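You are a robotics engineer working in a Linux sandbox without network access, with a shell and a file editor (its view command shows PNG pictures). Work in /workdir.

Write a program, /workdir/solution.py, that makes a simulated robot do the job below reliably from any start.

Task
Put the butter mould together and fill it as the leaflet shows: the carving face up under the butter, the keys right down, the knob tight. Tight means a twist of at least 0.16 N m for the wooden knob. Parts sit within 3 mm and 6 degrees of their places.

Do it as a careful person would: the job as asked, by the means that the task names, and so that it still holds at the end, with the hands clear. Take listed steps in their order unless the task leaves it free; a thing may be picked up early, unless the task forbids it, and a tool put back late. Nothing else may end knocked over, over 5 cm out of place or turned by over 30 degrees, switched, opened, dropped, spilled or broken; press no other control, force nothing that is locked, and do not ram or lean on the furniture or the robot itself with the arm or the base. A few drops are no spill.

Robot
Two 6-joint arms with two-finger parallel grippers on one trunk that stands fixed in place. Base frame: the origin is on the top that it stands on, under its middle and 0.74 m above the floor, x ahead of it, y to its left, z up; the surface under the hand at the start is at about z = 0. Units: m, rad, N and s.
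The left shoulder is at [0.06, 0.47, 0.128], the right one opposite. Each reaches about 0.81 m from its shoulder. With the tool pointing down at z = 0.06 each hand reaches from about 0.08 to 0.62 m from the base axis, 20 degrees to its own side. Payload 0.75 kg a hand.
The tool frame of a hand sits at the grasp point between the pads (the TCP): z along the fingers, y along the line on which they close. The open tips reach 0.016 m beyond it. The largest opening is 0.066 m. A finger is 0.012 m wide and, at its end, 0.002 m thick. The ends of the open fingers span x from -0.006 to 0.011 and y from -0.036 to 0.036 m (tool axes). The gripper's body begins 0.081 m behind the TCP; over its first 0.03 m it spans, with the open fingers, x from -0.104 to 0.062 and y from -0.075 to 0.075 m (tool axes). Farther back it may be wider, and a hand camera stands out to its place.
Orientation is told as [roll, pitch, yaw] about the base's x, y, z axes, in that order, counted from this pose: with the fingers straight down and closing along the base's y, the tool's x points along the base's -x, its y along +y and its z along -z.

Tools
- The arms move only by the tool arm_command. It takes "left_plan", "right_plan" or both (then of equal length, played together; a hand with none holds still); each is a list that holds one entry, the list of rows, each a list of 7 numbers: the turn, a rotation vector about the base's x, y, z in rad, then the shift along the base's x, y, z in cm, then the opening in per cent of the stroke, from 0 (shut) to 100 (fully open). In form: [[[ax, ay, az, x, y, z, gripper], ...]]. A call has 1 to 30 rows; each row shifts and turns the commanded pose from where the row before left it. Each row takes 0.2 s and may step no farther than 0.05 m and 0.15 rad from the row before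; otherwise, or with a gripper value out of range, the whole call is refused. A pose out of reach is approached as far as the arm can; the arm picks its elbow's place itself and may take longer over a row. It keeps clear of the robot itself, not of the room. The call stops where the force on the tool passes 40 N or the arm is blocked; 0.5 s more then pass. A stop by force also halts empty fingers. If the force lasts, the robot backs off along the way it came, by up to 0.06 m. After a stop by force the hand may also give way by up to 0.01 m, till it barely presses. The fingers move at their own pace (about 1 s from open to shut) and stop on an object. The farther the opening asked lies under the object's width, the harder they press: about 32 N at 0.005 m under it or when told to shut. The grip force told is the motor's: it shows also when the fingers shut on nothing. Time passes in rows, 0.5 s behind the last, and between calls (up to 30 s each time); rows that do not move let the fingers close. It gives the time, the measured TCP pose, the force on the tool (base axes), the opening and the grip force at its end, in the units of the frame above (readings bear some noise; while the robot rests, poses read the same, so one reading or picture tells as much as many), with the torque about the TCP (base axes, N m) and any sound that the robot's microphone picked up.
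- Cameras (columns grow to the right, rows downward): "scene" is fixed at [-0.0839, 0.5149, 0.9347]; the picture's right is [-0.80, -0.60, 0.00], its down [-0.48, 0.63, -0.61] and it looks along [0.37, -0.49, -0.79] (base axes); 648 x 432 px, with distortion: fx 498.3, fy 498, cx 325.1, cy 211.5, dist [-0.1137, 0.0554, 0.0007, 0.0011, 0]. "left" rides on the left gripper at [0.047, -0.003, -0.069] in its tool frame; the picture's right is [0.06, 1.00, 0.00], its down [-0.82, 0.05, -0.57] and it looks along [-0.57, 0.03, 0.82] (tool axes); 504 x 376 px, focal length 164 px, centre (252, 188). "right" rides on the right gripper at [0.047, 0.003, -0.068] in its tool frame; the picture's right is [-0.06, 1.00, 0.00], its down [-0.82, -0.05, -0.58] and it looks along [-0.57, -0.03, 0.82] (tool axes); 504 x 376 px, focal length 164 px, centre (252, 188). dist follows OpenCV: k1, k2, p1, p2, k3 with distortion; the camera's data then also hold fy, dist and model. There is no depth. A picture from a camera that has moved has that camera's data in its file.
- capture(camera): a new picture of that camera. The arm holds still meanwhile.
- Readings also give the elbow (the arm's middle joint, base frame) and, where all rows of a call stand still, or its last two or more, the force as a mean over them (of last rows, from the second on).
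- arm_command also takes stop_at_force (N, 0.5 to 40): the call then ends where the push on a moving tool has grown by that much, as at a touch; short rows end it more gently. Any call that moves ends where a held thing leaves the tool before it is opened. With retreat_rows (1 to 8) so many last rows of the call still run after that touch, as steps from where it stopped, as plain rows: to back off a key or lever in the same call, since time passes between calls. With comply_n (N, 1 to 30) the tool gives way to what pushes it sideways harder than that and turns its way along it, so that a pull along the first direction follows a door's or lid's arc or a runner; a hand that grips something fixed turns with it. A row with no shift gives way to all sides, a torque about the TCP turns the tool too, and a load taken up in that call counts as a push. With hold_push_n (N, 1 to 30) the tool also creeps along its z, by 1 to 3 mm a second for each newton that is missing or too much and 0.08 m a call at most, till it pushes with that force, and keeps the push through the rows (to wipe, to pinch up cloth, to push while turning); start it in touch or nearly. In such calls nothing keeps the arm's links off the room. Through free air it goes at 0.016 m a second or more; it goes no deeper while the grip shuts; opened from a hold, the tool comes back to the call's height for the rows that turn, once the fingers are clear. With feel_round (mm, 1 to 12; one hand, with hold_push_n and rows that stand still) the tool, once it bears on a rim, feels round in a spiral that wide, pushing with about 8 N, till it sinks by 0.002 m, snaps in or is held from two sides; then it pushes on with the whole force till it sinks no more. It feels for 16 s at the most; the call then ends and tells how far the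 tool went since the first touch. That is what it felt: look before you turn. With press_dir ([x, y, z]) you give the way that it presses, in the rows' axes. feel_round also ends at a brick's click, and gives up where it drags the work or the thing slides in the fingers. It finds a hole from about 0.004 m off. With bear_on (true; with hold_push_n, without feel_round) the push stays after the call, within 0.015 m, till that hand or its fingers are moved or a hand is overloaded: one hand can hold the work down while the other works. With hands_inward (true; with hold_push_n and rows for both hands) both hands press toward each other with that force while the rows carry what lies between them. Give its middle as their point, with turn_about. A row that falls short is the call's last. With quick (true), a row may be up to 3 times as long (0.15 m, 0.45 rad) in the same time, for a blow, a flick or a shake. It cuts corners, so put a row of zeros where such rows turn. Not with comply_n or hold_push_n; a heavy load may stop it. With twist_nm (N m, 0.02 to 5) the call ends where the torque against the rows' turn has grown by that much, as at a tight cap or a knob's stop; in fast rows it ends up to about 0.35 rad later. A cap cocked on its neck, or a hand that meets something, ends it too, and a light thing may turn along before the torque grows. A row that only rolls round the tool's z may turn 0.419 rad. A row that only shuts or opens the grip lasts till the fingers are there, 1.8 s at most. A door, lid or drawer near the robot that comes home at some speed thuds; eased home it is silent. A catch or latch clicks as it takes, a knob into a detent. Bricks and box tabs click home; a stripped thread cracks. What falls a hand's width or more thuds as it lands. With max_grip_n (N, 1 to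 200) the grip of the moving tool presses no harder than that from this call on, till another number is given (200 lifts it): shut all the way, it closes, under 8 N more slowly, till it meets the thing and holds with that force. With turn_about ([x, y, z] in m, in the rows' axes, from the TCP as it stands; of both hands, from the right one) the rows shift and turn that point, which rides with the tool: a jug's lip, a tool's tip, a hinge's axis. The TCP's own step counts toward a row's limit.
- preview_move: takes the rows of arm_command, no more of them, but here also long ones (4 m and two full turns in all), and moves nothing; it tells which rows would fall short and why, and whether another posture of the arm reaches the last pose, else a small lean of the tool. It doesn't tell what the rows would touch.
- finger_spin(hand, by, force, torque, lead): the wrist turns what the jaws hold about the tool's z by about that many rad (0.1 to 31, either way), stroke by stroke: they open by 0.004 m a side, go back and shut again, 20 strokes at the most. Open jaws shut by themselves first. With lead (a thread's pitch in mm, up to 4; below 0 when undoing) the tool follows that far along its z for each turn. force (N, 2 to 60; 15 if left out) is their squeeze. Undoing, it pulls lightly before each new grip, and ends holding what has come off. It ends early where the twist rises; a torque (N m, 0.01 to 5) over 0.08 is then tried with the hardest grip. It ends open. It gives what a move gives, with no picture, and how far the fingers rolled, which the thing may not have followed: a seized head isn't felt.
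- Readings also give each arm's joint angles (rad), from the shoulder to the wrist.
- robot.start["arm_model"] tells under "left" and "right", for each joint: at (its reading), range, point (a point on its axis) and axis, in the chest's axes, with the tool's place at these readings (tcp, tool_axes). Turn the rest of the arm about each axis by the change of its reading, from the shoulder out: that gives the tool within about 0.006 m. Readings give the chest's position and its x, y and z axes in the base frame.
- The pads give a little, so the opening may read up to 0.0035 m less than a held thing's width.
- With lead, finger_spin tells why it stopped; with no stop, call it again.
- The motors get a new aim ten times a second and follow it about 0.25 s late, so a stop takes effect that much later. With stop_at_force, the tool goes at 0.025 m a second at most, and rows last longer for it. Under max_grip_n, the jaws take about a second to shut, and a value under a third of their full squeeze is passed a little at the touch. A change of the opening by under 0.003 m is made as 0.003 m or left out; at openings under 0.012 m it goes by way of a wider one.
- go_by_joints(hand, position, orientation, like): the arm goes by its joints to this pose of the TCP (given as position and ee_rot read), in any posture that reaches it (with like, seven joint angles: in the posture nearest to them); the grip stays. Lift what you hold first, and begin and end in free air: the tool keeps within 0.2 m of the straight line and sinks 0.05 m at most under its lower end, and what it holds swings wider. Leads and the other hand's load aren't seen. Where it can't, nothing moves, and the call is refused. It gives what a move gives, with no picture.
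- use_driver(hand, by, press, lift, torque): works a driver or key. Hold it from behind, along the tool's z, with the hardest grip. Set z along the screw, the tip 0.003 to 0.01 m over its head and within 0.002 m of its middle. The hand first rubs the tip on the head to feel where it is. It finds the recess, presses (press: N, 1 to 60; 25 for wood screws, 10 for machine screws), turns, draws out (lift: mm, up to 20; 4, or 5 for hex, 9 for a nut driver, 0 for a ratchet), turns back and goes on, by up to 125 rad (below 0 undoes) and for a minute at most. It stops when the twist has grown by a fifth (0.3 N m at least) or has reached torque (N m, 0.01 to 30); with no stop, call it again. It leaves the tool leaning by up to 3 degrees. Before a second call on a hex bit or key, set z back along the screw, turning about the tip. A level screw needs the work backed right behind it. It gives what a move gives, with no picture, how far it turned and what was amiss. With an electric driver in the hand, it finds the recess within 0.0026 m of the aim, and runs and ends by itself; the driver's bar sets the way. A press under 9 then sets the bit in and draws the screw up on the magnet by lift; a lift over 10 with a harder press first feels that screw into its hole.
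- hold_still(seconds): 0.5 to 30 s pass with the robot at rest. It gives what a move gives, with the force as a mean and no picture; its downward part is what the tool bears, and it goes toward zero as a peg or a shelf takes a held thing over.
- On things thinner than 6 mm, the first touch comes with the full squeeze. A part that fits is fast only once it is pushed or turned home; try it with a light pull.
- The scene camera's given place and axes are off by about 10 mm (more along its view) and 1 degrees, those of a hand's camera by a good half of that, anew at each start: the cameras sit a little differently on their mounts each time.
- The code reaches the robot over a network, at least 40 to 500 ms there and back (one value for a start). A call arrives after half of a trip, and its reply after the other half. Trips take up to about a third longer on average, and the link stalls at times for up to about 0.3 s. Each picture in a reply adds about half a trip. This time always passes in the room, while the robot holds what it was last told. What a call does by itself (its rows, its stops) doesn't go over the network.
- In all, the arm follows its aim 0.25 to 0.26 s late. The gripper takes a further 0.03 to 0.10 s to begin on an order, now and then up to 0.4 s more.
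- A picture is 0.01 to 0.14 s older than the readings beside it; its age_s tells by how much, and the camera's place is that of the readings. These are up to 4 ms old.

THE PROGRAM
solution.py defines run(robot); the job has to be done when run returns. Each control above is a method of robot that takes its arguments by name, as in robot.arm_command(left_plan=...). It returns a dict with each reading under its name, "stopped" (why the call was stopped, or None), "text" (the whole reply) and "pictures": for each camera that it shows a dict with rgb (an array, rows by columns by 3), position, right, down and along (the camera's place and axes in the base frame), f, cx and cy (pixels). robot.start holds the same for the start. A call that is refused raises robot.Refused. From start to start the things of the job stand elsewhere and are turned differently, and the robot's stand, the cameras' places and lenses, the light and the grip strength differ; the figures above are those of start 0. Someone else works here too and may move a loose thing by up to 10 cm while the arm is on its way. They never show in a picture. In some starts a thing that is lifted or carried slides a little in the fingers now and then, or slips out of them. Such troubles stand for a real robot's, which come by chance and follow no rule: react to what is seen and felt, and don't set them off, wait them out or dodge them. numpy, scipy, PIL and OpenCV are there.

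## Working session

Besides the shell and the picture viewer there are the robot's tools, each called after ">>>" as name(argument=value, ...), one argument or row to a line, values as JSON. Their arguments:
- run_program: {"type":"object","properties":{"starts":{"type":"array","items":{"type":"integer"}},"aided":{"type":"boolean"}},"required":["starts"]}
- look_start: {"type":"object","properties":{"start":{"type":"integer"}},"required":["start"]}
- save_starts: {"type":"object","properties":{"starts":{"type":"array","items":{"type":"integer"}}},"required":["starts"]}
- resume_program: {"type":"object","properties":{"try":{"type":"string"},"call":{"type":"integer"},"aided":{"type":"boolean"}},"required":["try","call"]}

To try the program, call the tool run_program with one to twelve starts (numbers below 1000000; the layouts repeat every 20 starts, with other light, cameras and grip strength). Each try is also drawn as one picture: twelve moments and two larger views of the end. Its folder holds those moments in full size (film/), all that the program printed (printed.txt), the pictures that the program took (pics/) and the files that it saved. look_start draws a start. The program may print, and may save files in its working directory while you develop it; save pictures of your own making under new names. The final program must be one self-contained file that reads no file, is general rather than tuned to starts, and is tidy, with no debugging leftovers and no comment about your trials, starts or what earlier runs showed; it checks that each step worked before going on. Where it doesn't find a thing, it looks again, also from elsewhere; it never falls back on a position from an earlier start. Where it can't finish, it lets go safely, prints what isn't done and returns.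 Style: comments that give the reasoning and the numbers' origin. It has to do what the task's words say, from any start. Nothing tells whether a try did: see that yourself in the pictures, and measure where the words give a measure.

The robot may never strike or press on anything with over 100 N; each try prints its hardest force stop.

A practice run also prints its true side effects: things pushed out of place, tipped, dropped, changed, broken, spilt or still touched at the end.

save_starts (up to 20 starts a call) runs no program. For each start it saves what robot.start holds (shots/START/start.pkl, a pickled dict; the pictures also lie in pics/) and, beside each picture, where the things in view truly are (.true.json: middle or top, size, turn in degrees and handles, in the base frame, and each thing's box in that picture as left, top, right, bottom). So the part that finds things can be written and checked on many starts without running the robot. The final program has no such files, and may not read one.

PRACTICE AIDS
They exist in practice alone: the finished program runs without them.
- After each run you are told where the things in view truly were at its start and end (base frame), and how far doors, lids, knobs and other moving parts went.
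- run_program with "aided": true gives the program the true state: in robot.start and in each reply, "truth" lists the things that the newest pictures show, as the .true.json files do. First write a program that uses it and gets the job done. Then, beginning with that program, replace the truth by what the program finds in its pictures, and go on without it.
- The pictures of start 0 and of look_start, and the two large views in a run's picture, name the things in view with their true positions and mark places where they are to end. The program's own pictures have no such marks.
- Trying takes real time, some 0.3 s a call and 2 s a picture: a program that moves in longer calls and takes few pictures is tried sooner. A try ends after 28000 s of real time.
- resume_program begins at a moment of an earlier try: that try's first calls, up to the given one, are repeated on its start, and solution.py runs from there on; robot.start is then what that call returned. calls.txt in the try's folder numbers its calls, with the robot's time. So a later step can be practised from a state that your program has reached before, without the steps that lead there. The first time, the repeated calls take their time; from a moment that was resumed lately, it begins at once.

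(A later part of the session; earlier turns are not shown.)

```bash
cd /workdir && cat dev/g_job.py
```

```text
# ---------------------------------------------------------------- handling the parts

class Grasp:
    """How a part is taken, across its x: the width there and the fingertips' height on it (mm).

    view gives a cost for the camera's pose in the part's frame; along lists places along the part's y,
    turns the turns (degrees) after which the part looks the same.
    """

    def __init__(self, width, height, opening, view=None, along=(0,), turns=(0, 180), force=200, tip=TIP):
        self.width, self.height, self.opening = width * MM, height * MM, opening * MM
        self.view, self.along, self.turns, self.force, self.tip = view, along, turns, force, tip

    def pose(self, flip, tilt, along=0):
        R = rot(X * tilt) @ rot(Z * flip * np.pi / 2) @ DOWN
        return pose(Y * along * MM + Z * self.height - R @ self.tip, R)


def from_aside(camera):
    """From 55 mm to one side, the camera sees past a part to its foot."""
    return max(55 - abs(camera[1, 3]) / MM, 0) / 10


def with_an_end(camera):
    """Only an end shows where a side board is along its length; the picture spans 49 degrees up and down."""
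    ends = apply(inv(camera), np.array([[0, -90, 62], [0, 90, 62]]) * MM)
    return max(np.arctan2(-ends[:, 1], ends[:, 2]).max() / DEG - 43, 0)


def leaning_back(camera):
    """Leaning back by 10 degrees, the camera clears the end boards even if the block pivots in the fingers."""
    return max(np.arcsin(-camera[2, 2]) / DEG - 45, 0) / 4


GRASPS = {END_BOARD: Grasp(56, 56, 66, from_aside),
          BLOCK: Grasp(54.6, 4, 66, leaning_back),
          SIDE_BOARD: Grasp(12, 45, 30, with_an_end, along=(-30, -20, -10, 10, 20, 30)),
          KEY: Grasp(19, 59, 36, from_aside, turns=[0]),
          BUTTER: Grasp(52, 26, 66, from_aside, force=5.5),  # it dents from about 7 N on
          PRESSER: Grasp(22, 20, 40, from_aside),
          KNOB: Grasp(36, 22, 52, turns=range(0, 360, 30), tip=TIP * Z)}
TILTS = range(-45, 46, 5)
SLENDER = KEY, SIDE_BOARD  # they stand safely only in their holders
STANDOFF = 0.06
AWKWARD = 8  # a plan's cost; the usual ones are under 5
ORIGIN = np.zeros(3)


def back(T, distance):
    """The tool's pose T, drawn back along the fingers."""
    return T @ pose(-distance * Z)


def lifted(T, height):
    return shifted(T, height * MM * Z)


class Worker(Bench):
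    """Takes parts and leads them into their places. Its goals are poses in the plinth's frame.

    The arm is soft, about 1.2 N for each mm by which it is held back, and the plinth slides at 3 to 4 N.
    Its force readings are far coarser than that, so a touch is told by how far the arm lags.
    """

    def __init__(self, robot):
        super().__init__(robot)
        self.trim = ORIGIN  # makes up for the way the arm misses its aim at present
        self.sources = {}  # where each part was taken from
        self.reviewed, self.views = True, []  # whether the mould has been checked, and in which views

    @property
    def held(self):
        return self.on_plinth(self.hand.load)

    # ------------------------------------------------------------ choosing a grasp

    def strain(self, hand, poses, opening, body):
        """A cost for going through these poses of the tool: infinite if one is out of reach or not clear."""
        cost, q = 0.0, None
        for T in poses:
            q = hand.solve(T, q)
            if q is None or min(q[2], q[4]) < 0.25:
                return np.inf
            # A nearly straight elbow makes the arm imprecise, and the wrist should keep off its stops.
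            spare = (hand.chain.range[:, 1] - np.abs(q))[[3, 5]].min()
            cost = max(cost, 20 * (0.75 - q[2]), 10 * (0.3 - spare))
        room = min(self.room(hand, T, opening, [*self.others(body), self.leaflet, TRUNK]) for T in poses)
        return cost + max(8 - room / MM, 0) / 3 if room > 0 else np.inf

    def best_route(self, hand, body, G, routes):
        """The cost of the route that is easiest with the grasp G, and that route."""
        def cost(route):
            poses = [self.plinth.T @ T @ G for T in route]
            return self.strain(hand, [*poses, back(poses[-1], 0.03)], GRASPS[body.shape].width + 8 * MM, body)
        return min(((cost(route), route) for route in routes), key=first)

    def plan(self, hand, body, routes, tilts):
        """The best (cost, turn of the part's own axes, grasp) for taking it along one of the routes."""
        grasp, best, options = GRASPS[body.shape], (np.inf, None, None), []
        for flip, tilt, along in itertools.product((-1, 1), tilts, grasp.along):
            G = grasp.pose(flip, tilt * DEG, along)
            options.append(((tilt / 30) ** 2 + abs(along) / 30 + (grasp.view(G @ hand.mount) if grasp.view else 0), G))

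        def taking(T):
            return self.strain(hand, [T, back(T, STANDOFF), lifted(T, 40)], grasp.opening, body)

        for cost, G in sorted(options, key=first):
            if cost < best[0]:
                here, turn = min((taking(body.T @ pose(yaw=t * DEG) @ G), t * DEG) for t in grasp.turns)
                if cost + here < best[0]:
                    best = min(best, (cost + here + self.best_route(hand, body, G, routes)[0], turn, G), key=first)
        return best

    def choose(self, shape, routes, hands, tilts):
        """The best plan for a part of this shape, with its hand and part. The first hand is preferred."""
        for hand in self.hands:
            if hand.load and hand.load.shape is shape:
                cost = self.best_route(hand, hand.load, hand.grasp, routes)[0]
                return cost if hand in hands else np.inf, 0.0, hand.grasp, hand, hand.load
        loose = [b for b in self.bodies if b.shape is shape and b.seat is None]
        loose = [b for b in loose if b.carrier] or loose  # one that lies on the mould is in the way
        best = np.inf, None, None, None, None
        for hand in hands:
            if not hand.load and best[0] > AWKWARD:
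                best = min(best, *[(*self.plan(hand, b, routes, tilts), hand, b) for b in loose], key=first)
        return best

    # ------------------------------------------------------------ taking

    def fetch(self, shape, routes, hands, tilts=TILTS, direct=False):
        """Has one of the hands take a part of this shape, unless it holds one. Returns the best route.

        If that is awkward, the part is first stood on the free table in front of the plinth, which both
        hands reach with ease.
        """
        cost, turn, G, hand, body = self.choose(shape, routes, hands, tilts)
        if cost > AWKWARD and not direct and shape not in SLENDER:
            spots = [place(x, y, -22, yaw * DEG)
                     for x in (-135, -165) for y in (0, -40, 40) for yaw in range(0, 360, 45)]
            spots = [T for T in spots if all(clearance(Body(shape, self.plinth.T @ T), b) > 10 * MM
                                             for b in self.bodies if b.carrier not in self.hands)]
            ways = [[lifted(T, 40), T] for T in spots]
            self.set_down(self.fetch(shape, ways, self.hands, range(-55, 56, 5), direct=True)[-1])
            return self.fetch(shape, routes, hands, tilts, direct=True)
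        if hand is None:
            self.put_back()
            raise Trouble(f"there is no way to take the {NAMES[shape]}")
        if not hand.load:
            body.T = body.T @ pose(yaw=turn)
            self.pick(hand, body, G)
        self.use(hand)
        return self.best_route(hand, body, hand.grasp, routes)[1]

    def pick(self, hand, body, G):
        grasp = GRASPS[body.shape]
        self.use(hand)
        hand.opening = grasp.opening
        hand.sync()
        hand.travel(back(body.T @ G, STANDOFF), self.ceiling)
        self.check_loose(hand, body, spread([2, 2, 0.7], [0.5, 0.5, 2]))
        hand.move(back(body.T @ G, 0.025))
        self.check_loose(hand, body, spread([1, 1, 0.5], [0.3, 0.3, 1]))
        hand.move(body.T @ G, pace=0.005)
        if norm(gap(hand.T, body.T @ G)[:3]) > 7 * MM:
            raise Trouble(f"the fingers do not get round the {body.name}")
        self.sources.setdefault(body, body.T)
        hand.take(body, grasp.force)
        # The pads give, so the opening reads up to 3.5 mm less than the width.
        if not -4.5 * MM < hand.width - grasp.width < 2.5 * MM:
            self.lose(hand.hand_off())
            raise Trouble(f"the fingers have not closed well on the {body.name}")
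        body.score = 0.75
        self.lift()
        if body.shape is KEY:  # it shows better against the tray than against its dark holder
            hand.travel(shifted(hand.T, 0.04 * self.plinth.T[:3, 0]), self.ceiling, sink=False)
        self.look(hand)

    def lift(self):
        """Takes the load out of whatever it stands in."""
        hand, (x, y, z) = self.hand, (self.held - place(0, 0, 0))[:3, 3] / MM
        self.trim, hand.load.grounded, hand.load.fresh = ORIGIN, False, True
        if hand.load.shape is SIDE_BOARD and abs(x) < 75 and abs(y) < 30 and z < 28:
            self.bring(shifted(self.held, (np.sign(x) * 80 - x) * MM * X))  # off the tenons
        if hand.load.shape is END_BOARD and abs(x) < 10 and abs(abs(y) - SLOT_Y) < 5 and z < 0:
            self.bring(place(x, y, z + 1, yaw_of(self.held)))  # leaning, it would wedge in its slot
        if hand.load.corners[:, 2].min() < self.ceiling:
            hand.shift(35 * MM * Z, pace=0.006)

    # ------------------------------------------------------------ leading in

    def bring(self, *poses, pace=0.004, point=ORIGIN):
        """Moves the load through these poses. Returns by how many mm its point falls short of the last."""
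        self.hand.move(*[self.plinth.T @ shifted(T, self.trim) @ self.hand.grasp for T in poses], pace=pace)
        return (apply(poses[-1], point) - apply(self.held, point)) / MM

    def allow_for(self, miss):
        """Trims later aims by a part of a miss, since not all of it comes again."""
        self.trim = np.clip(self.trim + 0.6 * miss, -4 * MM, 4 * MM)

    def hover(self, where):
        """Carries the load over and comes down to the pose where(), checking on the way."""
        hand, self.trim = self.hand, ORIGIN
        hand.travel(self.plinth.T @ lifted(where(), 20) @ hand.grasp, self.ceiling, sink=False)
        self.watch(hand)
        for height in (20, 0):
            if (self.held - where())[2, 3] / MM > height * 1.7:
                self.bring(lifted(where(), height), pace=0.006)
                self.watch(hand)

    def feed(self, at, way, depths, point=ORIGIN, give=3.0):
        """Leads the load along way to at(depth), depth by depth, till it lags by give (mm) or rides up."""
        for depth in depths:
            miss = self.bring(at(depth), pace=0.0025, point=point)
            if miss @ way > give or miss[2] < -give - 1:
                break

    def enter(self, at, way, across, point=ORIGIN, needed=2.0, proof=lambda: True):
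        """Pecks at an opening till the load's point is seen to be so many mm in, and proof() agrees.

        at(depth) gives the load's pose that deep in the opening, which it enters along way. Openings
        leave 0.5 to 1 mm to each side, and arm and pictures are each good to about 0.5 mm. So the steps
        of the run-up trim the aim, and later pecks try beside it, along the axes in across.
        """
        spots = sorted(itertools.product(range(-3, 4), repeat=len(across)), key=norm)[:13]
        for spot in [spots[0], *spots]:
            aside = 0.9 * MM * np.dot(spot, across)
            self.bring(shifted(at(-7), aside))
            for depth in (-4.5, -2):
                miss = self.bring(shifted(at(depth), aside), pace=0.0025, point=point)
                if self.hand.load.grounded:  # it is aimed too low on purpose, and friction holds it back
                    miss[2] = min(miss[2] + 2, 0)
                else:
                    miss -= (miss @ way) * way
                self.allow_for(miss * MM)
            self.feed(lambda d: shifted(at(d), aside), way, np.arange(0.5, needed + 4, 1.75), point)
            self.watch(self.hand)
            if (apply(self.held, point) - apply(at(0), point)) @ way > needed * MM and proof():
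                self.trim = self.trim + aside
                return
            # Straight back first: moving aside while it touches would make it pivot.
            self.hand.shift(self.plinth.T[:3, :3] @ way * -6 * MM, pace=0.004)
        raise Trouble(f"the {self.hand.load.name} does not go in")

    def settle(self, T, press, slack):
        """Lowers the load to T and aims press mm farther. It must get to within slack mm, and drops the rest."""
        height = (self.held - T)[2, 3] / MM
        depths = np.linspace(-height, press, int(abs(height + press) / 4) + 2)[1:]
        self.feed(lambda depth: lifted(T, -depth), -Z, depths, give=max(press + 2, 4))
        self.watch(self.hand)
        if (self.held - T)[2, 3] > slack * MM:
            raise Trouble(f"the {self.hand.load.name} does not go right down")

    # ------------------------------------------------------------ letting go

    def release(self, seat, play=10 * MM):
        hand = self.hand
        hand.relax()
        body = hand.hand_off(self.plinth)
        body.seat = body.local = seat
        hand.grip(hand.width + play)
        hand.back_off()
        self.review([self.watch(hand)], body)

    def movable(self, body):
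        """Whether a seated part could be knocked out of its place, since the next part does not hold it yet."""
        lock = {END_BOARD: SIDE_BOARD, BLOCK: SIDE_BOARD, SIDE_BOARD: KEY, PRESSER: KNOB}.get(body.shape)
        return lock is not None and all(clearance(body, other) > 3 * MM for other in self.seated(lock))

    def review(self, views=(), newest=None):
        """Checks the newest part of the mould and the movable ones, from more sides if one looks doubtful."""
        hand = max(self.hands, key=lambda h: (not h.load, h is self.hand))
        views = [*views, *self.inspect(hand)]
        parts = [b for b in self.seated() if b is newest or self.movable(b)]
        doubtful = [b for b in parts if accord(views, [b], self.others(b)) < MATCH]
        if doubtful:
            views += self.inspect(hand, (-90, 90))
        for body in parts:
            if body is newest or body in doubtful:
                self.confirm(views, body)
        self.reviewed, self.views = True, views

    def set_down(self, T):
        """Stands the load at T, off the mould."""
        hand = self.hand
        self.hover(lambda: lifted(T, 8))
        self.feed(lambda depth: lifted(T, -depth), -Z, (-4, 0, 3))
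        self.look(hand)
        hand.relax()
        body = hand.hand_off()
        hand.grip(GRASPS[body.shape].opening)
        hand.back_off(0.045)
        self.check_loose(hand, body, spread([1, 1, 0.5], [0.3, 0.3, 1]))

    def put_back(self):
        """Returns whatever the hands hold to where it was taken from."""
        for hand in sorted(self.hands, key=lambda h: h is not self.hand):
< truncated lines 300-337 >
...0, 0, 0), self.lay_block),
                      *[(SIDE_BOARD, place(side * 34, 0, 0), self.slide_side_board) for side in (1, -1)],
                      *[(KEY, place(side * 49.5, end * SLOT_Y, 8, np.arccos(side)), self.drive_key)
                        for end in (1, -1) for side in (1, -1)],
                      (BUTTER, place(0, 0, 12), self.put_butter),
                      (PRESSER, place(0, 0, 50), self.lay_presser),
                      (KNOB, place(0, 0, 82), self.screw_knob)]
        self.stud = None  # the knob's pose at the foot of the stud, turned as when a stroke begins

    def due(self):
        return [step for step in self.steps if all(body.seat is not step[1] for body in self.bodies)]

    def advance(self):
        """Does the next thing that is due. Tells whether there was one."""
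        if not self.mapped:
            self.survey()
        elif self.lost:
            body = self.lost[0]
            seat = next(seat for shape, seat, _ in self.due() if shape is body.shape)
            self.search(body, lifted(seat, 7) if body.shape is KNOB else seat)  # a knob drops as far as the thread
        elif not self.reviewed:
            self.review()
        elif self.due():
            _, seat, step = self.due()[0]
            step(seat)
        else:
            return False
        return True

    def set_end_board(self, seat):
        self.fetch(END_BOARD, [[lifted(seat, 25), seat]], self.hands)
        self.hover(lambda: lifted(seat, 17))
        self.enter(lambda depth: lifted(seat, 8 - depth), -Z, [X, Y])
        self.settle(seat, 3, 3)
        self.release(seat)

    def lay_block(self, seat):
        """Tilted, the block has 6 mm to spare between the end boards; most goes to the end that passes a rim."""
        def tilted(angle, height, toward_low_end=0):
            middle = place(0, -np.sign(angle) * toward_low_end, height + 49.4 * abs(np.sin(angle * DEG)) + 6)
            return middle @ pose(R=rot(X * angle * DEG)) @ pose(-6 * MM * Z)

        routes = [[tilted(a, 68, -3), tilted(a, 26, 1), tilted(a, 4, 0.7), tilted(a / 2, 3), seat] for a in (-27, 27)]
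        route = self.fetch(BLOCK, routes, self.hands)
        self.hover(lambda: route[0])
        for here, T in zip(route, route[1:4]):
            self.allow_for((here - self.held)[:3, 3] * [1, 1, 0])
            if norm(self.bring(T, pace=0.005)) > 5:
                raise Trouble("the carved block does not pass between the end boards")
            self.watch(self.hand)
        self.bring(lifted(seat, 2.5))
        self.settle(seat, 1, 4)
        self.release(seat)

    def slide_side_board(self, seat):
        """Led in askew, the board takes one tenon first; that end board then yields as it seeks the other.

        It is kept lightly pressed onto the plinth: if it rides 1 mm high, it prises up the end boards.
        """
        side, low = np.sign(seat[0, 3]), -1.5
        way = -side * X
        self.fetch(SIDE_BOARD, [[place(side * 82, 0, 30), place(side * 82, 0, 0), seat]], self.hands)
        hand = self.hand
        camera = seat @ hand.grasp @ hand.mount
        ends = sorted(self.seated(END_BOARD), key=lambda b: abs((b.seat - camera)[1, 3]))
        mortises = [end.seat[1, 3] * Y for end in ends]

        def facing(lead, depths, height=low):
            """The board's pose so many mm onto each tenon, and in line with the lead one."""
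            tips = [apply(self.on_plinth(end), np.array([side * 64, 0, 40]) * MM) + depth * MM * way
                    for end, depth in zip(ends, depths)]
            yaw = -(tips[0] - tips[1])[0] / (mortises[0] - mortises[1])[1]
            return place(*tips[lead][:2] / MM, height, yaw) @ pose(-6 * MM * way - mortises[lead])

        self.hover(lambda: facing(0, (-8, -16), 8))
        self.ground(facing(0, (-8, -16)))
        self.enter(lambda depth: facing(0, (depth, depth - 8)), way, [Y], mortises[0])
        self.enter(lambda depth: facing(1, (7.5 + depth / 3, depth)), way, [Y], mortises[1])
        self.trim = self.trim * X
        hand.grip(0, max_grip_n=10)  # in a light grip the board stays level by itself
        stalls = 0
        while stalls < 6:
            self.ground(self.held)
            # 18 mm at a time, in case the whole mould slides along.
            left = (seat - self.held)[:3, 3] @ way / MM
            depths = np.linspace(-left, min(18 - left, 1), 7 if left > 8 else 4)[1:]
            self.feed(lambda depth: lifted(shifted(seat, depth * MM * way), low), way, depths)
            self.watch(hand)
            before, left = left, (seat - self.held)[:3, 3] @ way / MM
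            if left < 1 + 0.2 * stalls:
                return self.release(seat)
            if before - left < 6:  # let go for a moment, the boards drop back from wherever they have jammed
                stalls += 1
                slid = apply(hand.grasp, TIP)[2] - GRASPS[SIDE_BOARD].height
                hand.relax()
                hand.grip(hand.width + 8 * MM)
                hand.shift(-slid * Z)
                hand.grip(0)
        raise Trouble("the side board does not slide home")

    def ground(self, T):
        """Presses the load onto the plinth at T: it turns level in the fingers, and its height is known."""
        hand = self.hand
        self.bring(place(*T[:2, 3] / MM, -4, yaw_of(T)))
        tips = apply(hand.grasp, TIP)
        T = self.held @ pose(tips, rot(X * -np.arctan2(*self.held[2, 1:3]))) @ pose(-tips)
        T[2, 3] = PLINTH_TOP
        hand.load.T, hand.load.grounded = self.plinth.T @ T, True
        self.watch(hand)

    def drive_key(self, seat):
        """The key's flat side goes to the board; its tapered end lets it start 1 mm farther out."""
        self.fetch(KEY, [[lifted(seat, 45) @ pose(5 * MM * X), seat]], self.hands[::-1])
        board = min(self.seated(END_BOARD), key=lambda b: abs((b.seat - seat)[1, 3]))

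        def in_slot(depth):
            slot = np.array([np.sign(seat[0, 3]) * 50.5, 0, 50 - depth]) * MM
            return pose(apply(self.on_plinth(board), slot), seat[:3, :3])

        self.hover(lambda: in_slot(-9) @ pose(4 * MM * X))
        # Seen end on, the key's depth is uncertain by 3 mm. It rubs in its slot, so it gets about 8 N.
        self.enter(in_slot, -Z, [Y], needed=4.5)
        self.settle(in_slot(34), 7, 6)
        self.release(seat)

    def lead_into_mould(self, shape, half, wall, T):
        """Puts one end of a part in, clear of the wall, then moves it up to that wall and lowers the other.

        half is half its length, wall how far out that end is aimed (mm; the wall is at 50), T its goal.
        """
        def tipped(end, y, z, angle):
            return place(0, end * y, z) @ pose(R=rot(-end * angle * DEG * X)) @ pose(-end * half * MM * Y)

        routes = {end: [tipped(end, 44, RIM + 25, 8), tipped(end, 44, RIM - 6, 8), T] for end in (-1, 1)}
        end = 1 if self.fetch(shape, list(routes.values()), self.hands[::-1]) is routes[1] else -1
        self.hover(lambda: tipped(end, 44, RIM + 9, 8))
        self.enter(lambda depth: tipped(end, 44, RIM - depth, 8), -Z, [X], end * half * MM * Y)
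        self.bring(tipped(end, wall, RIM - 6, 8), tipped(end, wall, RIM - 8, 0), pace=0.002)
        self.watch(self.hand)
        if apply(self.held, np.outer([-half, half], MM * Y))[:, 2].max() > place(0, 0, RIM - 3)[2, 3]:
            raise Trouble(f"an end of the {NAMES[shape]} has caught on the rim")

    def put_butter(self, seat):
        """There is no room for the fingers in the mould, so the butter slides down the last 29 mm alone."""
        low = lifted(seat, 29)
        self.lead_into_mould(BUTTER, 48, 50.5, low)
        self.settle(low, 0, 7)
        self.release(seat, 4 * MM)
        # It bounces as it lands, and has 3 mm of play; the pictures place it to within 1 mm.
        butter = self.seated(BUTTER)[0]
        for _ in range(3):
            miss = (self.plinth.T @ seat - butter.T)[:3, 3] * [1, 1, 0]
            if norm(miss) > 2 * MM:
                self.drag(apply(butter.T, 38 * MM * Z), miss)
                self.inspect(self.hand)

    def drag(self, top, step):
        """Presses the shut fingers on a thing's top with about 3 N, and slides it along by step."""
        hand = self.hand
        hand.grip(0)
        T = shifted(hand.T, top - apply(hand.T, TIP))
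        hand.move(lifted(T, 12))
        self.look(hand)
        for depth in np.arange(-3, 8, 1.5):
            hand.move(lifted(T, -depth), pace=0.004)
            if depth > 1 and (hand.T - T)[2, 3] / MM + depth > 2.5:
                break
        # The arm's give and the pads' creep use up 2.5 mm of the stroke.
        hand.move(shifted(lifted(T, -depth), step + 2.5 * MM * unit(step)), pace=0.01)
        hand.shift(35 * MM * Z)

    def lay_presser(self, seat):
        self.lead_into_mould(PRESSER, 49, 51.5, seat)
        self.settle(seat, 1.5, 4)
        self.release(seat)

    def on_stud(self, height, turn=0.0):
        """The knob's pose so many mm above its seat, after this much of a stroke."""
        return lifted(self.stud, height - PITCH * turn / (2 * np.pi)) @ pose(yaw=-turn)

    def around(self, height, turn=0.0):
        return self.plinth.T @ self.on_stud(height, turn) @ UPRIGHT

    def stroke(self, height, *turns):
        self.hand.move(*[self.around(height, turn) for turn in np.linspace(*turns, 5)[1:]], pace=0.014)

    def find_stud(self, seat):
        """The presser has 2 mm of play. Its edges are easily taken for the mould's, so only its boss is fitted."""
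        presser = self.seated(PRESSER)[0]
        boss = Body(BOSS, self.plinth.T @ presser.seat)
        fit(self.views, [boss], {boss: spread([1, 1, 0.3], 0.1)}, 3, self.others(presser, self.hand.load))
        return shifted(seat, self.on_plinth(boss)[:3, 3] * [1, 1, 0])

    def screw_knob(self, seat):
        """The wrist turns the knob, so a hand must stand upright over the stud: the one that stretches less."""
        knob, grasp = next(b for b in self.bodies if b.shape is KNOB), GRASPS[KNOB]
        routes = [[lifted(seat, z) @ pose(yaw=yaw * DEG) for z in (28, 8)] for yaw in range(0, 360, 30)]
        postures = [(h.solve(self.plinth.T @ T @ UPRIGHT), h, T) for h in self.hands for T, _ in routes]
        if all(q is None for q, _, _ in postures):
            raise Trouble("no hand reaches over the stud")
        q, hand, above = max(postures, key=lambda p: 0 if p[0] is None else p[0][2])
        start = pose(yaw=yaw_of(above) + TURN / 2 - hand.sign * q[5])
        self.stud = self.find_stud(seat) @ start
        if knob.seat is None:
            self.fetch(KNOB, routes, [hand], [0])
            # The knob is round, so it may count as turned any way in the fingers.
            knob.local = knob.local @ pose(yaw=-yaw_of(UPRIGHT @ knob.local))
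            hand.travel(self.around(36), self.ceiling, sink=False)
            self.views.append(self.watch(hand))
            self.stud = self.find_stud(seat) @ start
            self.hover(lambda: self.on_stud(21))
            # The stud is 11.3 mm long, and the knob slides down to 7 mm before the thread takes.
            self.enter(lambda depth: self.on_stud(11.3 - depth), -Z, [X, Y], needed=2.5, proof=self.takes_thread)
            hand.hand_off(self.plinth)
            knob.seat = knob.local = self.on_stud(7, TURN)
            hand.grip(grasp.opening)
            self.stroke(6, TURN, 0)
        else:
            self.use(hand)
            hand.opening = grasp.opening
            hand.travel(self.around(40), self.ceiling)
        for _ in range(12):
            self.watch(hand)
            height = (knob.local - seat)[2, 3] / MM
            hand.move(self.around(height))
            # A light grip slips at about 0.15 N m, should the knob get to its seat early.
            hand.grip(0, max_grip_n=12 if height > 1.5 else 30)
            if hand.width < grasp.width - 5 * MM:
                self.lose(knob)
                raise Trouble("the knob is not on the stud")
            if height > 1.5:
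                self.stroke(height - 0.5, 0, TURN)
            elif self.tighten(height - 0.5):
                knob.seat = knob.local = seat
                hand.grip(grasp.opening)
                hand.back_off()
                return self.review([self.watch(hand)], knob)
            knob.seat = knob.local = self.on_stud(max(height, 1), TURN)
            hand.grip(grasp.opening)
            self.stroke(height - 1, TURN, 0)
        raise Trouble("the knob does not get tight")

    def takes_thread(self):
        """Gives the held knob a stroke, and tells by its place whether the thread has taken.

        It then is 6 mm above its seat. On the stud's top it gets to 8 mm, as the butter gives under the push.
        """
        hand = self.hand
        if norm((self.held - self.stud)[:2, 3]) > 3 * MM:
            return False
        height = 6.5 + (hand.grasp - UPRIGHT)[2, 3] / MM
        self.stroke(height, 0, TURN)
        self.watch(hand)
        off = (self.held - self.stud)[:3, 3] / MM
        if off[2] < 7.3 and norm(off[:2]) < 2.8:
            return True
        self.stroke(height + 1, TURN, -0.3)
        return False

    def tighten(self, height):
        """Turns the knob step by step through one stroke, and tells whether it has got tight.

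        On its seat the knob takes 0.7 N m more for each rad. The reading includes 0.04 N m of friction
        in the wrist and has as much noise, so three readings must show 0.26 N m on average.
        """
        turn, twists = 0.0, [0.0] * 3
        while turn < TURN - 0.2:
            turn += 0.2 if twists[-1] < 0.12 else 0.04
            self.hand.move(self.around(height, turn), pace=0.005)
            twists.append(self.hand.twist)
            # A weak grip may slip sooner, and a little less is still tight.
            if np.mean(twists[-3:]) > 0.26 or (len(twists) > 15 and np.mean(twists[-15:]) > 0.21):
                return True
        return False

    def leave(self):
        """Puts back whatever is still held, and takes both hands away."""
        with contextlib.suppress(Trouble):
            self.put_back()
        for hand in sorted(self.hands, key=lambda h: h is not self.hand):
            with contextlib.suppress(Trouble):
                self.park(hand)


def run(robot):
    job = Job(robot)
    # Each new try begins with backing off and looking; so many leave room for slips and moved parts.
    for tries in range(20):
        try:
            if tries:
                job.recover()
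            while job.advance():
                pass
            break
        except Trouble as trouble:
            print(f"Trouble: {trouble}.")
    else:
        with contextlib.suppress(Trouble):
            job.recover()
    job.leave()
    missing = [NAMES[shape] for shape, _, _ in job.due()]
    print(f"Not done: {', '.join(missing)}." if missing else "The mould is together and filled, and the knob is tight.")
```

```bash
cd /workdir && cat dev/g_bench.py
```

```text
# ---------------------------------------------------------------- where everything is

STANDING = spread([4, 4, 0.01], [0.01, 0.01, 3])  # a thing that stands flat at a known height
LYING = spread([5, 5, 3], [1.5, 1.5, 5])  # a loose thing, which may also rest on a tray's edge
# How far the parts of the mould may be from their seats.
SEATED = spread([0.5, 0.5, 0.2], [1, 0.7, 1])
PLAY = {BUTTER: spread([2.5, 2, 0.3], [0.3, 0.3, 2]), PRESSER: spread([0.6, 0.6, 0.5], [0.5, 0.5, 1]),
        KNOB: spread([1, 1, 2], [0.3, 0.3, 0.01])}
MATCH = 0.5  # right fits have a support of 0.6 to 0.9, wrong ones under 0.4
TRAY_TOP, PLINTH_TOP = 10 * MM, 22 * MM
# From these places a hand sees the plinth (the first two) and all of its own tray: how far ahead of
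# the plinth and to the hand's own side of it, how high, and the tool's yaw and lean toward the middle.
OUTLOOKS = [(-0.02, 0.09, 0.21, 0, 20), (0, 0.10, 0.19, -90, 10), (0.025, 0.28, 0.19, -90, 0),
            (-0.065, 0.25, 0.20, 0, 0), (0.055, 0.23, 0.19, 0, 5), (0, 0.19, 0.19, 90, 10),
            (0.065, 0.42, 0.19, 0, 0), (0.025, 0.46, 0.19, -90, 0), (-0.065, 0.44, 0.20, 0, 0)]
MIDDLE = np.array([0.33, 0, 0])  # of the space that both arms reach


def place(x, y, z, yaw=0.0):
    """A pose in the plinth's frame: mm from the middle of its top."""
    return pose(np.array([x, y, z]) * MM + PLINTH_TOP * Z, yaw=yaw)


def rests(shape):
    """The ways in which a loose part may rest: on a tray, the table or the plinth, an end board also flat."""
    levels = (TRAY_TOP, 0, PLINTH_TOP)
    flat = [pose((z + 9 * MM) * Z, rot(X * angle * DEG)) for z in levels[:2] for angle in (-90, 90)]
    return [pose(z * Z) for z in levels] + flat * (shape is END_BOARD)


def toppled(knob):
    """Poses on its side for a knob that seems to stand there: it then leans 67 degrees, its middle as high."""
    return [knob @ pose(KNOB.centre, rot(Z * heading * DEG) @ rot(X * 67 * DEG)) @ pose(-KNOB.centre)
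            for heading in range(0, 360, 20)]


def accord(views, bodies, hiding):
    """Like support, but where little is to be seen, nothing speaks against the bodies."""
    sure = matches(views, bodies, hiding)
    return float((sure.sum() + 0.7 * 20) / (len(sure) + 20))


class Bench:
    """The things on the table, and the hands whose cameras keep track of them."""

    def __init__(self, robot):
        self.left, self.right = self.hands = Hand(robot, "left"), Hand(robot, "right")
        self.hand = self.left  # the one at work
        self.bodies, self.lost = [], []  # the things whose places are known, and the others
        self.surveys, self.mapped = 0, False

    def add(self, shape, T, name):
        self.bodies.append(Body(shape, T, name))
        return self.bodies[-1]

    def lose(self, body):
        body.ride(None)
        body.seat = None
        self.bodies.remove(body)
        self.lost.append(body)

    def regain(self, body, T):
        body.T = T
        self.lost.remove(body)
        self.bodies.append(body)

    def others(self, *bodies):
        return [b for b in self.bodies if b not in bodies]

    def seated(self, *shapes):
        return [b for b in self.bodies if b.seat is not None and (b.shape in shapes or not shapes)]

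    def on_plinth(self, body):
        return inv(self.plinth.T) @ body.T

    # ------------------------------------------------------------ getting about

    @property
    def ceiling(self):
        """How high things swing over the table: 25 mm above all that stands there."""
        tops = [b.corners[:, 2].max() for b in self.bodies if b.carrier not in self.hands]
        return max(tops + [0.085]) + 0.025

    def park(self, hand):
        if not hand.parked:
            self.hand = hand
            hand.travel(pose([0.26, hand.sign * 0.47, 0.22], DOWN), self.ceiling)
            hand.parked = True

    def use(self, hand):
        """One arm works at a time, while the other waits out of its way."""
        self.park(self.right if hand is self.left else self.left)
        self.hand = hand

    def overlook(self, hand, point, distance, yaw=0.0):
        """Points the hand down at the point, leaning no more than its reach needs. Tells if it can."""
        axis = np.cross(unit((point - hand.chain.point[0]) * [1, 1, 0]), Z)
        for lean in range(0, 50, 5):
            R = rot(axis * lean * DEG) @ rot(Z * yaw) @ DOWN
            T = pose(point - distance * R[:, 2], R)
            q = hand.solve(T)
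            if q is not None and q[2] > 0.7 and self.room(hand, T, STROKE, [self.leaflet, TRUNK]) > 0.01:
                self.use(hand)
                hand.opening = hand.opening if hand.load else STROKE
                hand.travel(T, self.ceiling, sink=False)
                return True
        return False

    @staticmethod
    def room(hand, T, opening, bodies):
        """How far the gripper at T stays from the table and these bodies."""
        gripper = [*hand.fingers(T, opening), Body(PALM, T)]
        return min(min(a.corners[:, 2].min(), *[clearance(a, b) for b in bodies]) for a in gripper)

    def glance(self, hand, centre, outlook):
        ahead, aside, height, yaw, lean = outlook
        R = rot(X * -hand.sign * lean * DEG) @ rot(Z * hand.sign * yaw * DEG) @ DOWN
        self.use(hand)
        hand.opening = STROKE
        hand.travel(pose([centre[0] + ahead, centre[1] + hand.sign * aside, height], R), self.ceiling)
        return hand.capture()

    # ------------------------------------------------------------ mapping the table

    def register(self, hand, view, unsure=(), start=None):
        """Finds the view's true pose from the things that it shows, and lets the hand learn from it."""
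        known = self.others(*unsure, hand.load)
        expected = hand.expect(view)[1]
        told, sigma = view.T, np.sqrt(np.diag(expected))
        reach = min(3 + 2.5 * view.f * (sigma[3:].max() + sigma[:3].max() / 0.2), 24)
        if start is None:
            guesses = scatter(told, expected, 5 * (reach > 12))
            view.score, doubt = best_fit(view, expected, [view], known, reach, unsure, guesses)
        else:
            doubt = fit([view], known, {view: expected}, 4, unsure, {view: start})[view]
            view.score = support([view], known, unsure)
        if view.score < MATCH:
            view.T = told
            return False
        hand.learn(view, doubt)
        return True

    def find(self, shape, views, centre, radius, yaws, doubt=LYING):
        """The best match for a shape that runs into no known thing: its support and its pose."""
        def rate(T):
            body = Body(shape, T)
            fit(views, [body], {body: doubt}, 5, self.bodies)
            free = all(clearance(body, other) > -4 * MM for other in (*self.bodies, self.leaflet))
            return free * support(views, [body], self.bodies), body.T

        best = 0.0, pose(centre)
        for rest in rests(shape) if shape in NAMES else [pose()]:
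            poses = likely_poses(shape, views, centre, radius, rest, yaws, 3, self.bodies)
            poses += toppled(poses[0]) if shape is KNOB else []
            best = max(best, *map(rate, poses), key=first)
            if best[0] > 0.7:
                break
        return best

    def locate(self, body, views, centre, radius):
        """Takes a lost part back among the known things if these views show it."""
        views = [v for v in views if v.score >= MATCH]
        if views:
            yaws = [0.0] if body.shape is KNOB else np.arange(-90, 90, 4) * DEG
            body.score, T = self.find(body.shape, views, centre, radius, yaws)
            if body.score >= MATCH:
                self.regain(body, T)
        return body in self.bodies

    def spot_plinth(self, hand, view):
        """First fixes, made while the camera may lean 6 degrees more than told; the best comes first.

        Each has its support, the plinth's pose, the view, and the view's pose in the plinth's frame.
        """
        expected = hand.expect(view)[1]
        told, fixes, yaws = view.T, [], np.arange(-15, 16, 3) * DEG
        for roll, pitch in np.ndindex(3, 3):
            view.T = leaning = nudged(told, np.array([0, 0, 0, roll - 1, pitch - 1, 0]) * 4 * DEG)
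            body = Body(PLINTH, likely_poses(PLINTH, [view], MIDDLE, 0.2, pose(), yaws, 1)[0])
            view.T = told
            fit([view], [body], {view: expected, body: STANDING * 10 ** 2}, 12, guess={view: leaning})
            seen_from = inv(body.T) @ view.T
            if all(norm(gap(seen_from, other[3])[:3]) > 3 * MM for other in fixes):
                fixes.append((support([view], [body], few=60), body.T, view, seen_from))
        return sorted(fixes, key=lambda fix: -fix[0])

    def calibrate(self, hand, views, fixes):
        """Lets the hand learn from the fix that suits all views best: one may take a tray for the plinth."""
        before, tries = (hand.errors, hand.doubt), []
        for _, _, spotted_in, seen_from in fixes:
            hand.errors, hand.doubt = before[0], before[1].copy()
            self.register(hand, spotted_in, start=self.plinth.T @ seen_from)
            for view in views:
                self.register(hand, view)
            tries.append((support(views, self.bodies), hand.errors, hand.doubt))
        hand.errors, hand.doubt = max(tries, key=first)[1:]

    def survey(self):
        """Finds the plinth roughly, then has each hand look over its half of the table."""
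        self.bodies, self.lost = [], []
        aside = [0, 0.03, -0.03][self.surveys % 3] * (X + Y)  # a new survey looks from elsewhere
        self.surveys += 1
        for hand in self.hands:
            hand.forget()
            hand.sync()
            self.park(hand)
        for scout, outlook in itertools.product(self.hands, OUTLOOKS[:3]):
            score, T = self.spot_plinth(scout, self.glance(scout, MIDDLE + aside, outlook))[0][:2]
            if score > 0.57:
                break
        else:
            raise Trouble("the plinth was not found")
        self.map_table({hand: [self.glance(hand, T[:3, 3] + aside / 2, outlook) for outlook in OUTLOOKS]
                        for hand in sorted(self.hands, key=lambda h: h is not scout)})

    def map_table(self, views):
        fixes = {}
        for hand in self.hands:
            hand.find_mount(views[hand])
            for view in views[hand]:
                hand.mask(view)
            fixes[hand] = [fix for view in views[hand][:3] for fix in self.spot_plinth(hand, view)[:2]]
        first_doubt = {hand: hand.doubt.copy() for hand in self.hands}
        best = max(fixes[self.left] + fixes[self.right], key=first)
        self.plinth = self.add(PLINTH, best[1], "plinth")
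        self.leaflet = Body(LEAFLET, self.plinth.T @ pose(0.2 * X), "leaflet")
        for hand in self.hands:
            self.calibrate(hand, views[hand][:5], fixes[hand])
        trays = {}
        for hand, shape in zip(self.hands, (MOULD_TRAY, BUTTER_TRAY)):
            good = [v for v in views[hand][:5] if self.register(hand, v)]
            yaws = yaw_of(self.plinth.T) + np.arange(-10, 11) * DEG
            score, T = self.find(shape, good, apply(self.plinth.T, hand.sign * 0.3 * Y), 0.1, yaws, STANDING)
            if score < 0.4:
                raise Trouble(f"the {hand.side} tray was not found")
            trays[hand] = self.add(shape, T, "tray")
        for hand, shape, spots in ((self.left, SIDE_BOARD, RAILS), (self.right, KEY, HOLDERS)):
            for spot in spots:
                self.add(shape, trays[hand].T @ pose(np.r_[spot, 10] * MM), NAMES[shape])
        self.adjust(views)
        for hand, shapes in zip(self.hands, ((END_BOARD, END_BOARD, BLOCK), (BUTTER, PRESSER, KNOB))):
            for shape in shapes:
                self.lost.append(Body(shape, trays[hand].T, NAMES[shape]))
                self.locate(self.lost[-1], views[hand], trays[hand].T[:3, 3], 0.26)
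            # The same pictures serve again, so what they have taught must not count twice.
            hand.doubt = first_doubt[hand]
        good = self.adjust(views)
        if len(good) < len(OUTLOOKS) * 1.5:
            raise Trouble("the pictures of the table do not agree")
        for body in self.bodies:
            body.score = support(good, [body], self.others(body))
        fit(good, [self.leaflet], {self.leaflet: spread([10, 20, 0.01], [0.01, 0.01, 2])}, 16, self.bodies)
        self.mapped = True

    def adjust(self, views):
        """Fits all views and things together, and returns the views that match."""
        good = [view for hand in self.hands for view in views[hand] if self.register(hand, view)]
        free = {**{v: spread(1, 0.3) for v in good}, **{b: STANDING for b in self.others(self.plinth)}}
        fit(good, self.bodies, free, 4)
        return good

    def search(self, body, seat):
        """Looks for a lost part: round the place where it last was, in its seat, then all over the table."""
        last = body.T[:3, 3] * [1, 1, 0]
        hands = sorted((h for h in self.hands if not h.load), key=lambda h: norm(last - h.chain.point[0]))
        views = [self.look(h) for h in hands[:1] for yaw in (0, -90, 90) if self.overlook(h, last, 0.18, yaw * DEG)]
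        if self.locate(body, views, last, 0.13):
            return
        if norm((self.plinth.T @ seat - body.T)[:2, 3]) < 0.1 and self.has_dropped_in(hands[0], body, seat):
            return
        for hand in hands:
            views = [self.glance(hand, self.plinth.T[:3, 3], outlook) for outlook in OUTLOOKS]
            for view in views:
                self.register(hand, view)
            if self.locate(body, views, apply(self.plinth.T, hand.sign * 0.27 * Y), 0.3):
                return
        raise Trouble(f"the {body.name} was not found")

    def has_dropped_in(self, hand, body, seat):
        """Takes a lost part back if it is clearly seen in its seat, or next to that."""
        views = self.inspect(hand, (0, -90, 90))
        body.ride(self.plinth)
        self.regain(body, self.plinth.T @ seat)
        body.seat = seat
        fit(views, [body], {body: PLAY.get(body.shape, SEATED)}, 4, self.others(body))
        with contextlib.suppress(Trouble):
            self.confirm(views, body)
        if body in self.bodies and support(views, [body], self.others(body)) < 0.55:
            self.lose(body)
        return body in self.bodies

    # ------------------------------------------------------------ keeping track

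    def look(self, hand, unsure=()):
        """Takes a picture and updates the poses of the hand and its load; the unsure bodies may have moved."""
        view = hand.capture()
        hand.mask(view, hand.load)
        self.register(hand, view, unsure)
        hand.trust(view)
        if hand.load:
            self.check_hold(hand, view)
            hand.mask(view, hand.load)
        return view

    def check_hold(self, hand, view):
        """Finds how the load lies in the fingers. A picture tells little along its line of sight, so the
        load is given only the freedom that it has: it shifts as it is taken, slides down as it is
        carried, and pivots about the fingertips at a touch.
        """
        load, mould = hand.load, self.seated()
        held, tips = load.T, apply(hand.T, TIP)
        axes = np.c_[held[:3, 0], np.cross(Z, held[:3, 0]), Z]
        hand.mask(view)
        behind, sure = evidence([view], [self.plinth, *mould], self.others(load, self.plinth, *mould))

        def judge(*scene):
            """The load cannot hide a clear edge of the mould, nor lie beside the fingers."""
            own, hidden = matches(*scene), np.maximum(2 * sure[load.hides(view.T[:3, 3], behind)] - 1, 0)
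            return (own.sum() - hidden.sum()) / (len(own) + 10) - (load.depth(tips[None])[0] < -2 * MM)

        def attempt(shift, turn, slides=(), pivots=()):
            turns = [axes[:, 0] * angle for angle in pivots]
            if load.shape is KNOB:  # its outline is the same however it leans
                turn, turns = 0.01, []
            elif load.shape is PRESSER:  # it may also turn about its round boss
                turn, turns = [*turn[:2], 2], turns + [Z * angle for angle in (-10, -5, 5, 10)]
            guesses = [shifted(held, -z * MM * Z) for z in slides]
            guesses += [pose(tips, rot(t * DEG)) @ pose(-tips) @ held for t in turns]
            load.T, doubt = held, spread(shift, turn, axes, tips - held[:3, 3])
            return best_fit(load, doubt, [view], [load], 6, mould, guesses, judge)[0], load.T

        before = judge([view], [load], mould)
        if load.grounded:
            score, T = attempt([0.4, 0.7, 0.01], [0.01, 0.01, 0.7])
        elif load.fresh:
            score, T = attempt([0.4, 1, 2], [2, 0.5, 0.5], (4, 8))
        elif min(clearance(load, body) for body in (self.plinth, *mould)) < 3 * MM:
            score, T = attempt([0.1, 0.15, 2], [2, 0.15, 0.15], [-4], (-8, -4, 4, 8))
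        else:
            score, T = attempt([0.1, 0.15, 3], [0.3, 0.15, 0.15], (4, 8))
        if score < min(load.score - 0.12, 0.55) and not load.grounded:
            wide = attempt([0.1, 2, 4], [5, 0.15, 0.15], (-4, 12, 16), range(-36, 37, 8))
            if wide[0] > score + 0.15:
                score, T = wide
        # What the picture shows poorly would wander if every fit were taken; a true shift gains over 0.03 a mm.
        jump = np.linalg.norm(apply(T, load.shape.corners) - apply(held, load.shape.corners), axis=1).max() / MM
        margin = 0.02 if load.fresh else np.clip(0.027 * jump, 0.02, 0.25)
        load.score, load.T = (score, T) if score > before + margin else (before, held)
        load.fresh = False

    def check_loose(self, hand, body, doubt):
        """Looks at a part that lies loose, and gives it up for lost if it is not as it was."""
        view, others = self.look(hand, [body]), self.others(body)
        usual, body.score = body.score, best_fit(body, doubt, [view], [body], 6, others)[0]
        if body.score < min(0.65 * usual, 0.55):
            self.lose(body)
            raise Trouble(f"the {body.name} is not where it was")

    def watch(self, hand):
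        """A look at the mould. Its parts have some play, and a push may have slid all of it."""
        parts = self.seated()
        view = self.look(hand)
        mould = [self.plinth, *(b for b in parts if b.shape in (END_BOARD, SIDE_BOARD))]
        rest = self.others(*mould, hand.load)
        before, score = self.plinth.T, accord([view], mould, rest)
        if score < MATCH:
            doubt = STANDING * 2 ** 2
            if best_fit(self.plinth, doubt, [view], mould, 8, rest, scatter(before, doubt, 12))[0] < score + 0.1:
                self.plinth.T = before
        last = {b: b.T for b in parts}
        for body in parts:
            body.local = body.seat
        free = {view: spread(0.7, 0.2), self.plinth: spread([1, 1, 0.01], [0.01, 0.01, 0.3]),
                **{b: PLAY.get(b.shape, SEATED) for b in parts}}
        fit([view], self.others(hand.load), free, 4, guess=last)
        hand.trust(view)
        view.ride(self.plinth)  # so that it still suits the mould after later fits
        self.plinth.score = accord([view], mould, rest)
        if self.plinth.score < 0.35:
            raise Trouble("the mould is not as it was")
        return view

    def inspect(self, hand, yaws=(0,)):
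        """Looks at the mould from above; at a yaw of 0 its length lies across the picture."""
        above = (self.plinth.T @ place(-5, 0, 80))[:3, 3]
        return [self.watch(hand) for yaw in yaws if self.overlook(hand, above, 0.06, yaw * DEG)]

    def confirm(self, views, body):
        """Checks that a part is in its seat: if it looks doubtful, whether another pose suits better."""
        others, home = self.others(body), self.plinth.T @ body.seat
        body.score = accord(views, [body], others)
        if body.score > 0.65:
            return
        probe, mould = Body(body.shape, body.T), [b for b in self.seated() if b is not body]
        overlap = {b: min(clearance(body, b), 0) - 2 * MM for b in others}

        def tally(*_):
            """Counts for the whole mould, since the part hides some of it. A third of all points match by chance."""
            if any(clearance(probe, b) < overlap[b] for b in others):
                return -np.inf
            return (matches(views, [probe, *mould], self.others(body, *mould)) - 0.5).sum()

        seated, count = tally(), len(matches(views, [body], others))
        doubt = spread([4, 4, 6], [12, 4, 4], home[:3, :3], home[:3, :3] @ body.shape.centre)
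        guesses = [shifted(T, 8 * MM * Z) for T in scatter(home, doubt, 16)]
        gain = best_fit(probe, doubt, views, [probe], 6, others, guesses, tally)[0] - seated
        off = norm(apply(probe.T, body.shape.centre) - apply(home, body.shape.centre))
        score = support(views, [probe], others)
        if gain > 0.1 * count + 6 and off > 3.5 * MM and score >= MATCH:
            body.T, body.seat, body.score = probe.T, None, score
            raise Trouble(f"the {body.name} is not in its seat")
        if body.score < 0.4:
            self.lose(body)
            raise Trouble(f"the {body.name} is not to be seen in the mould")
```

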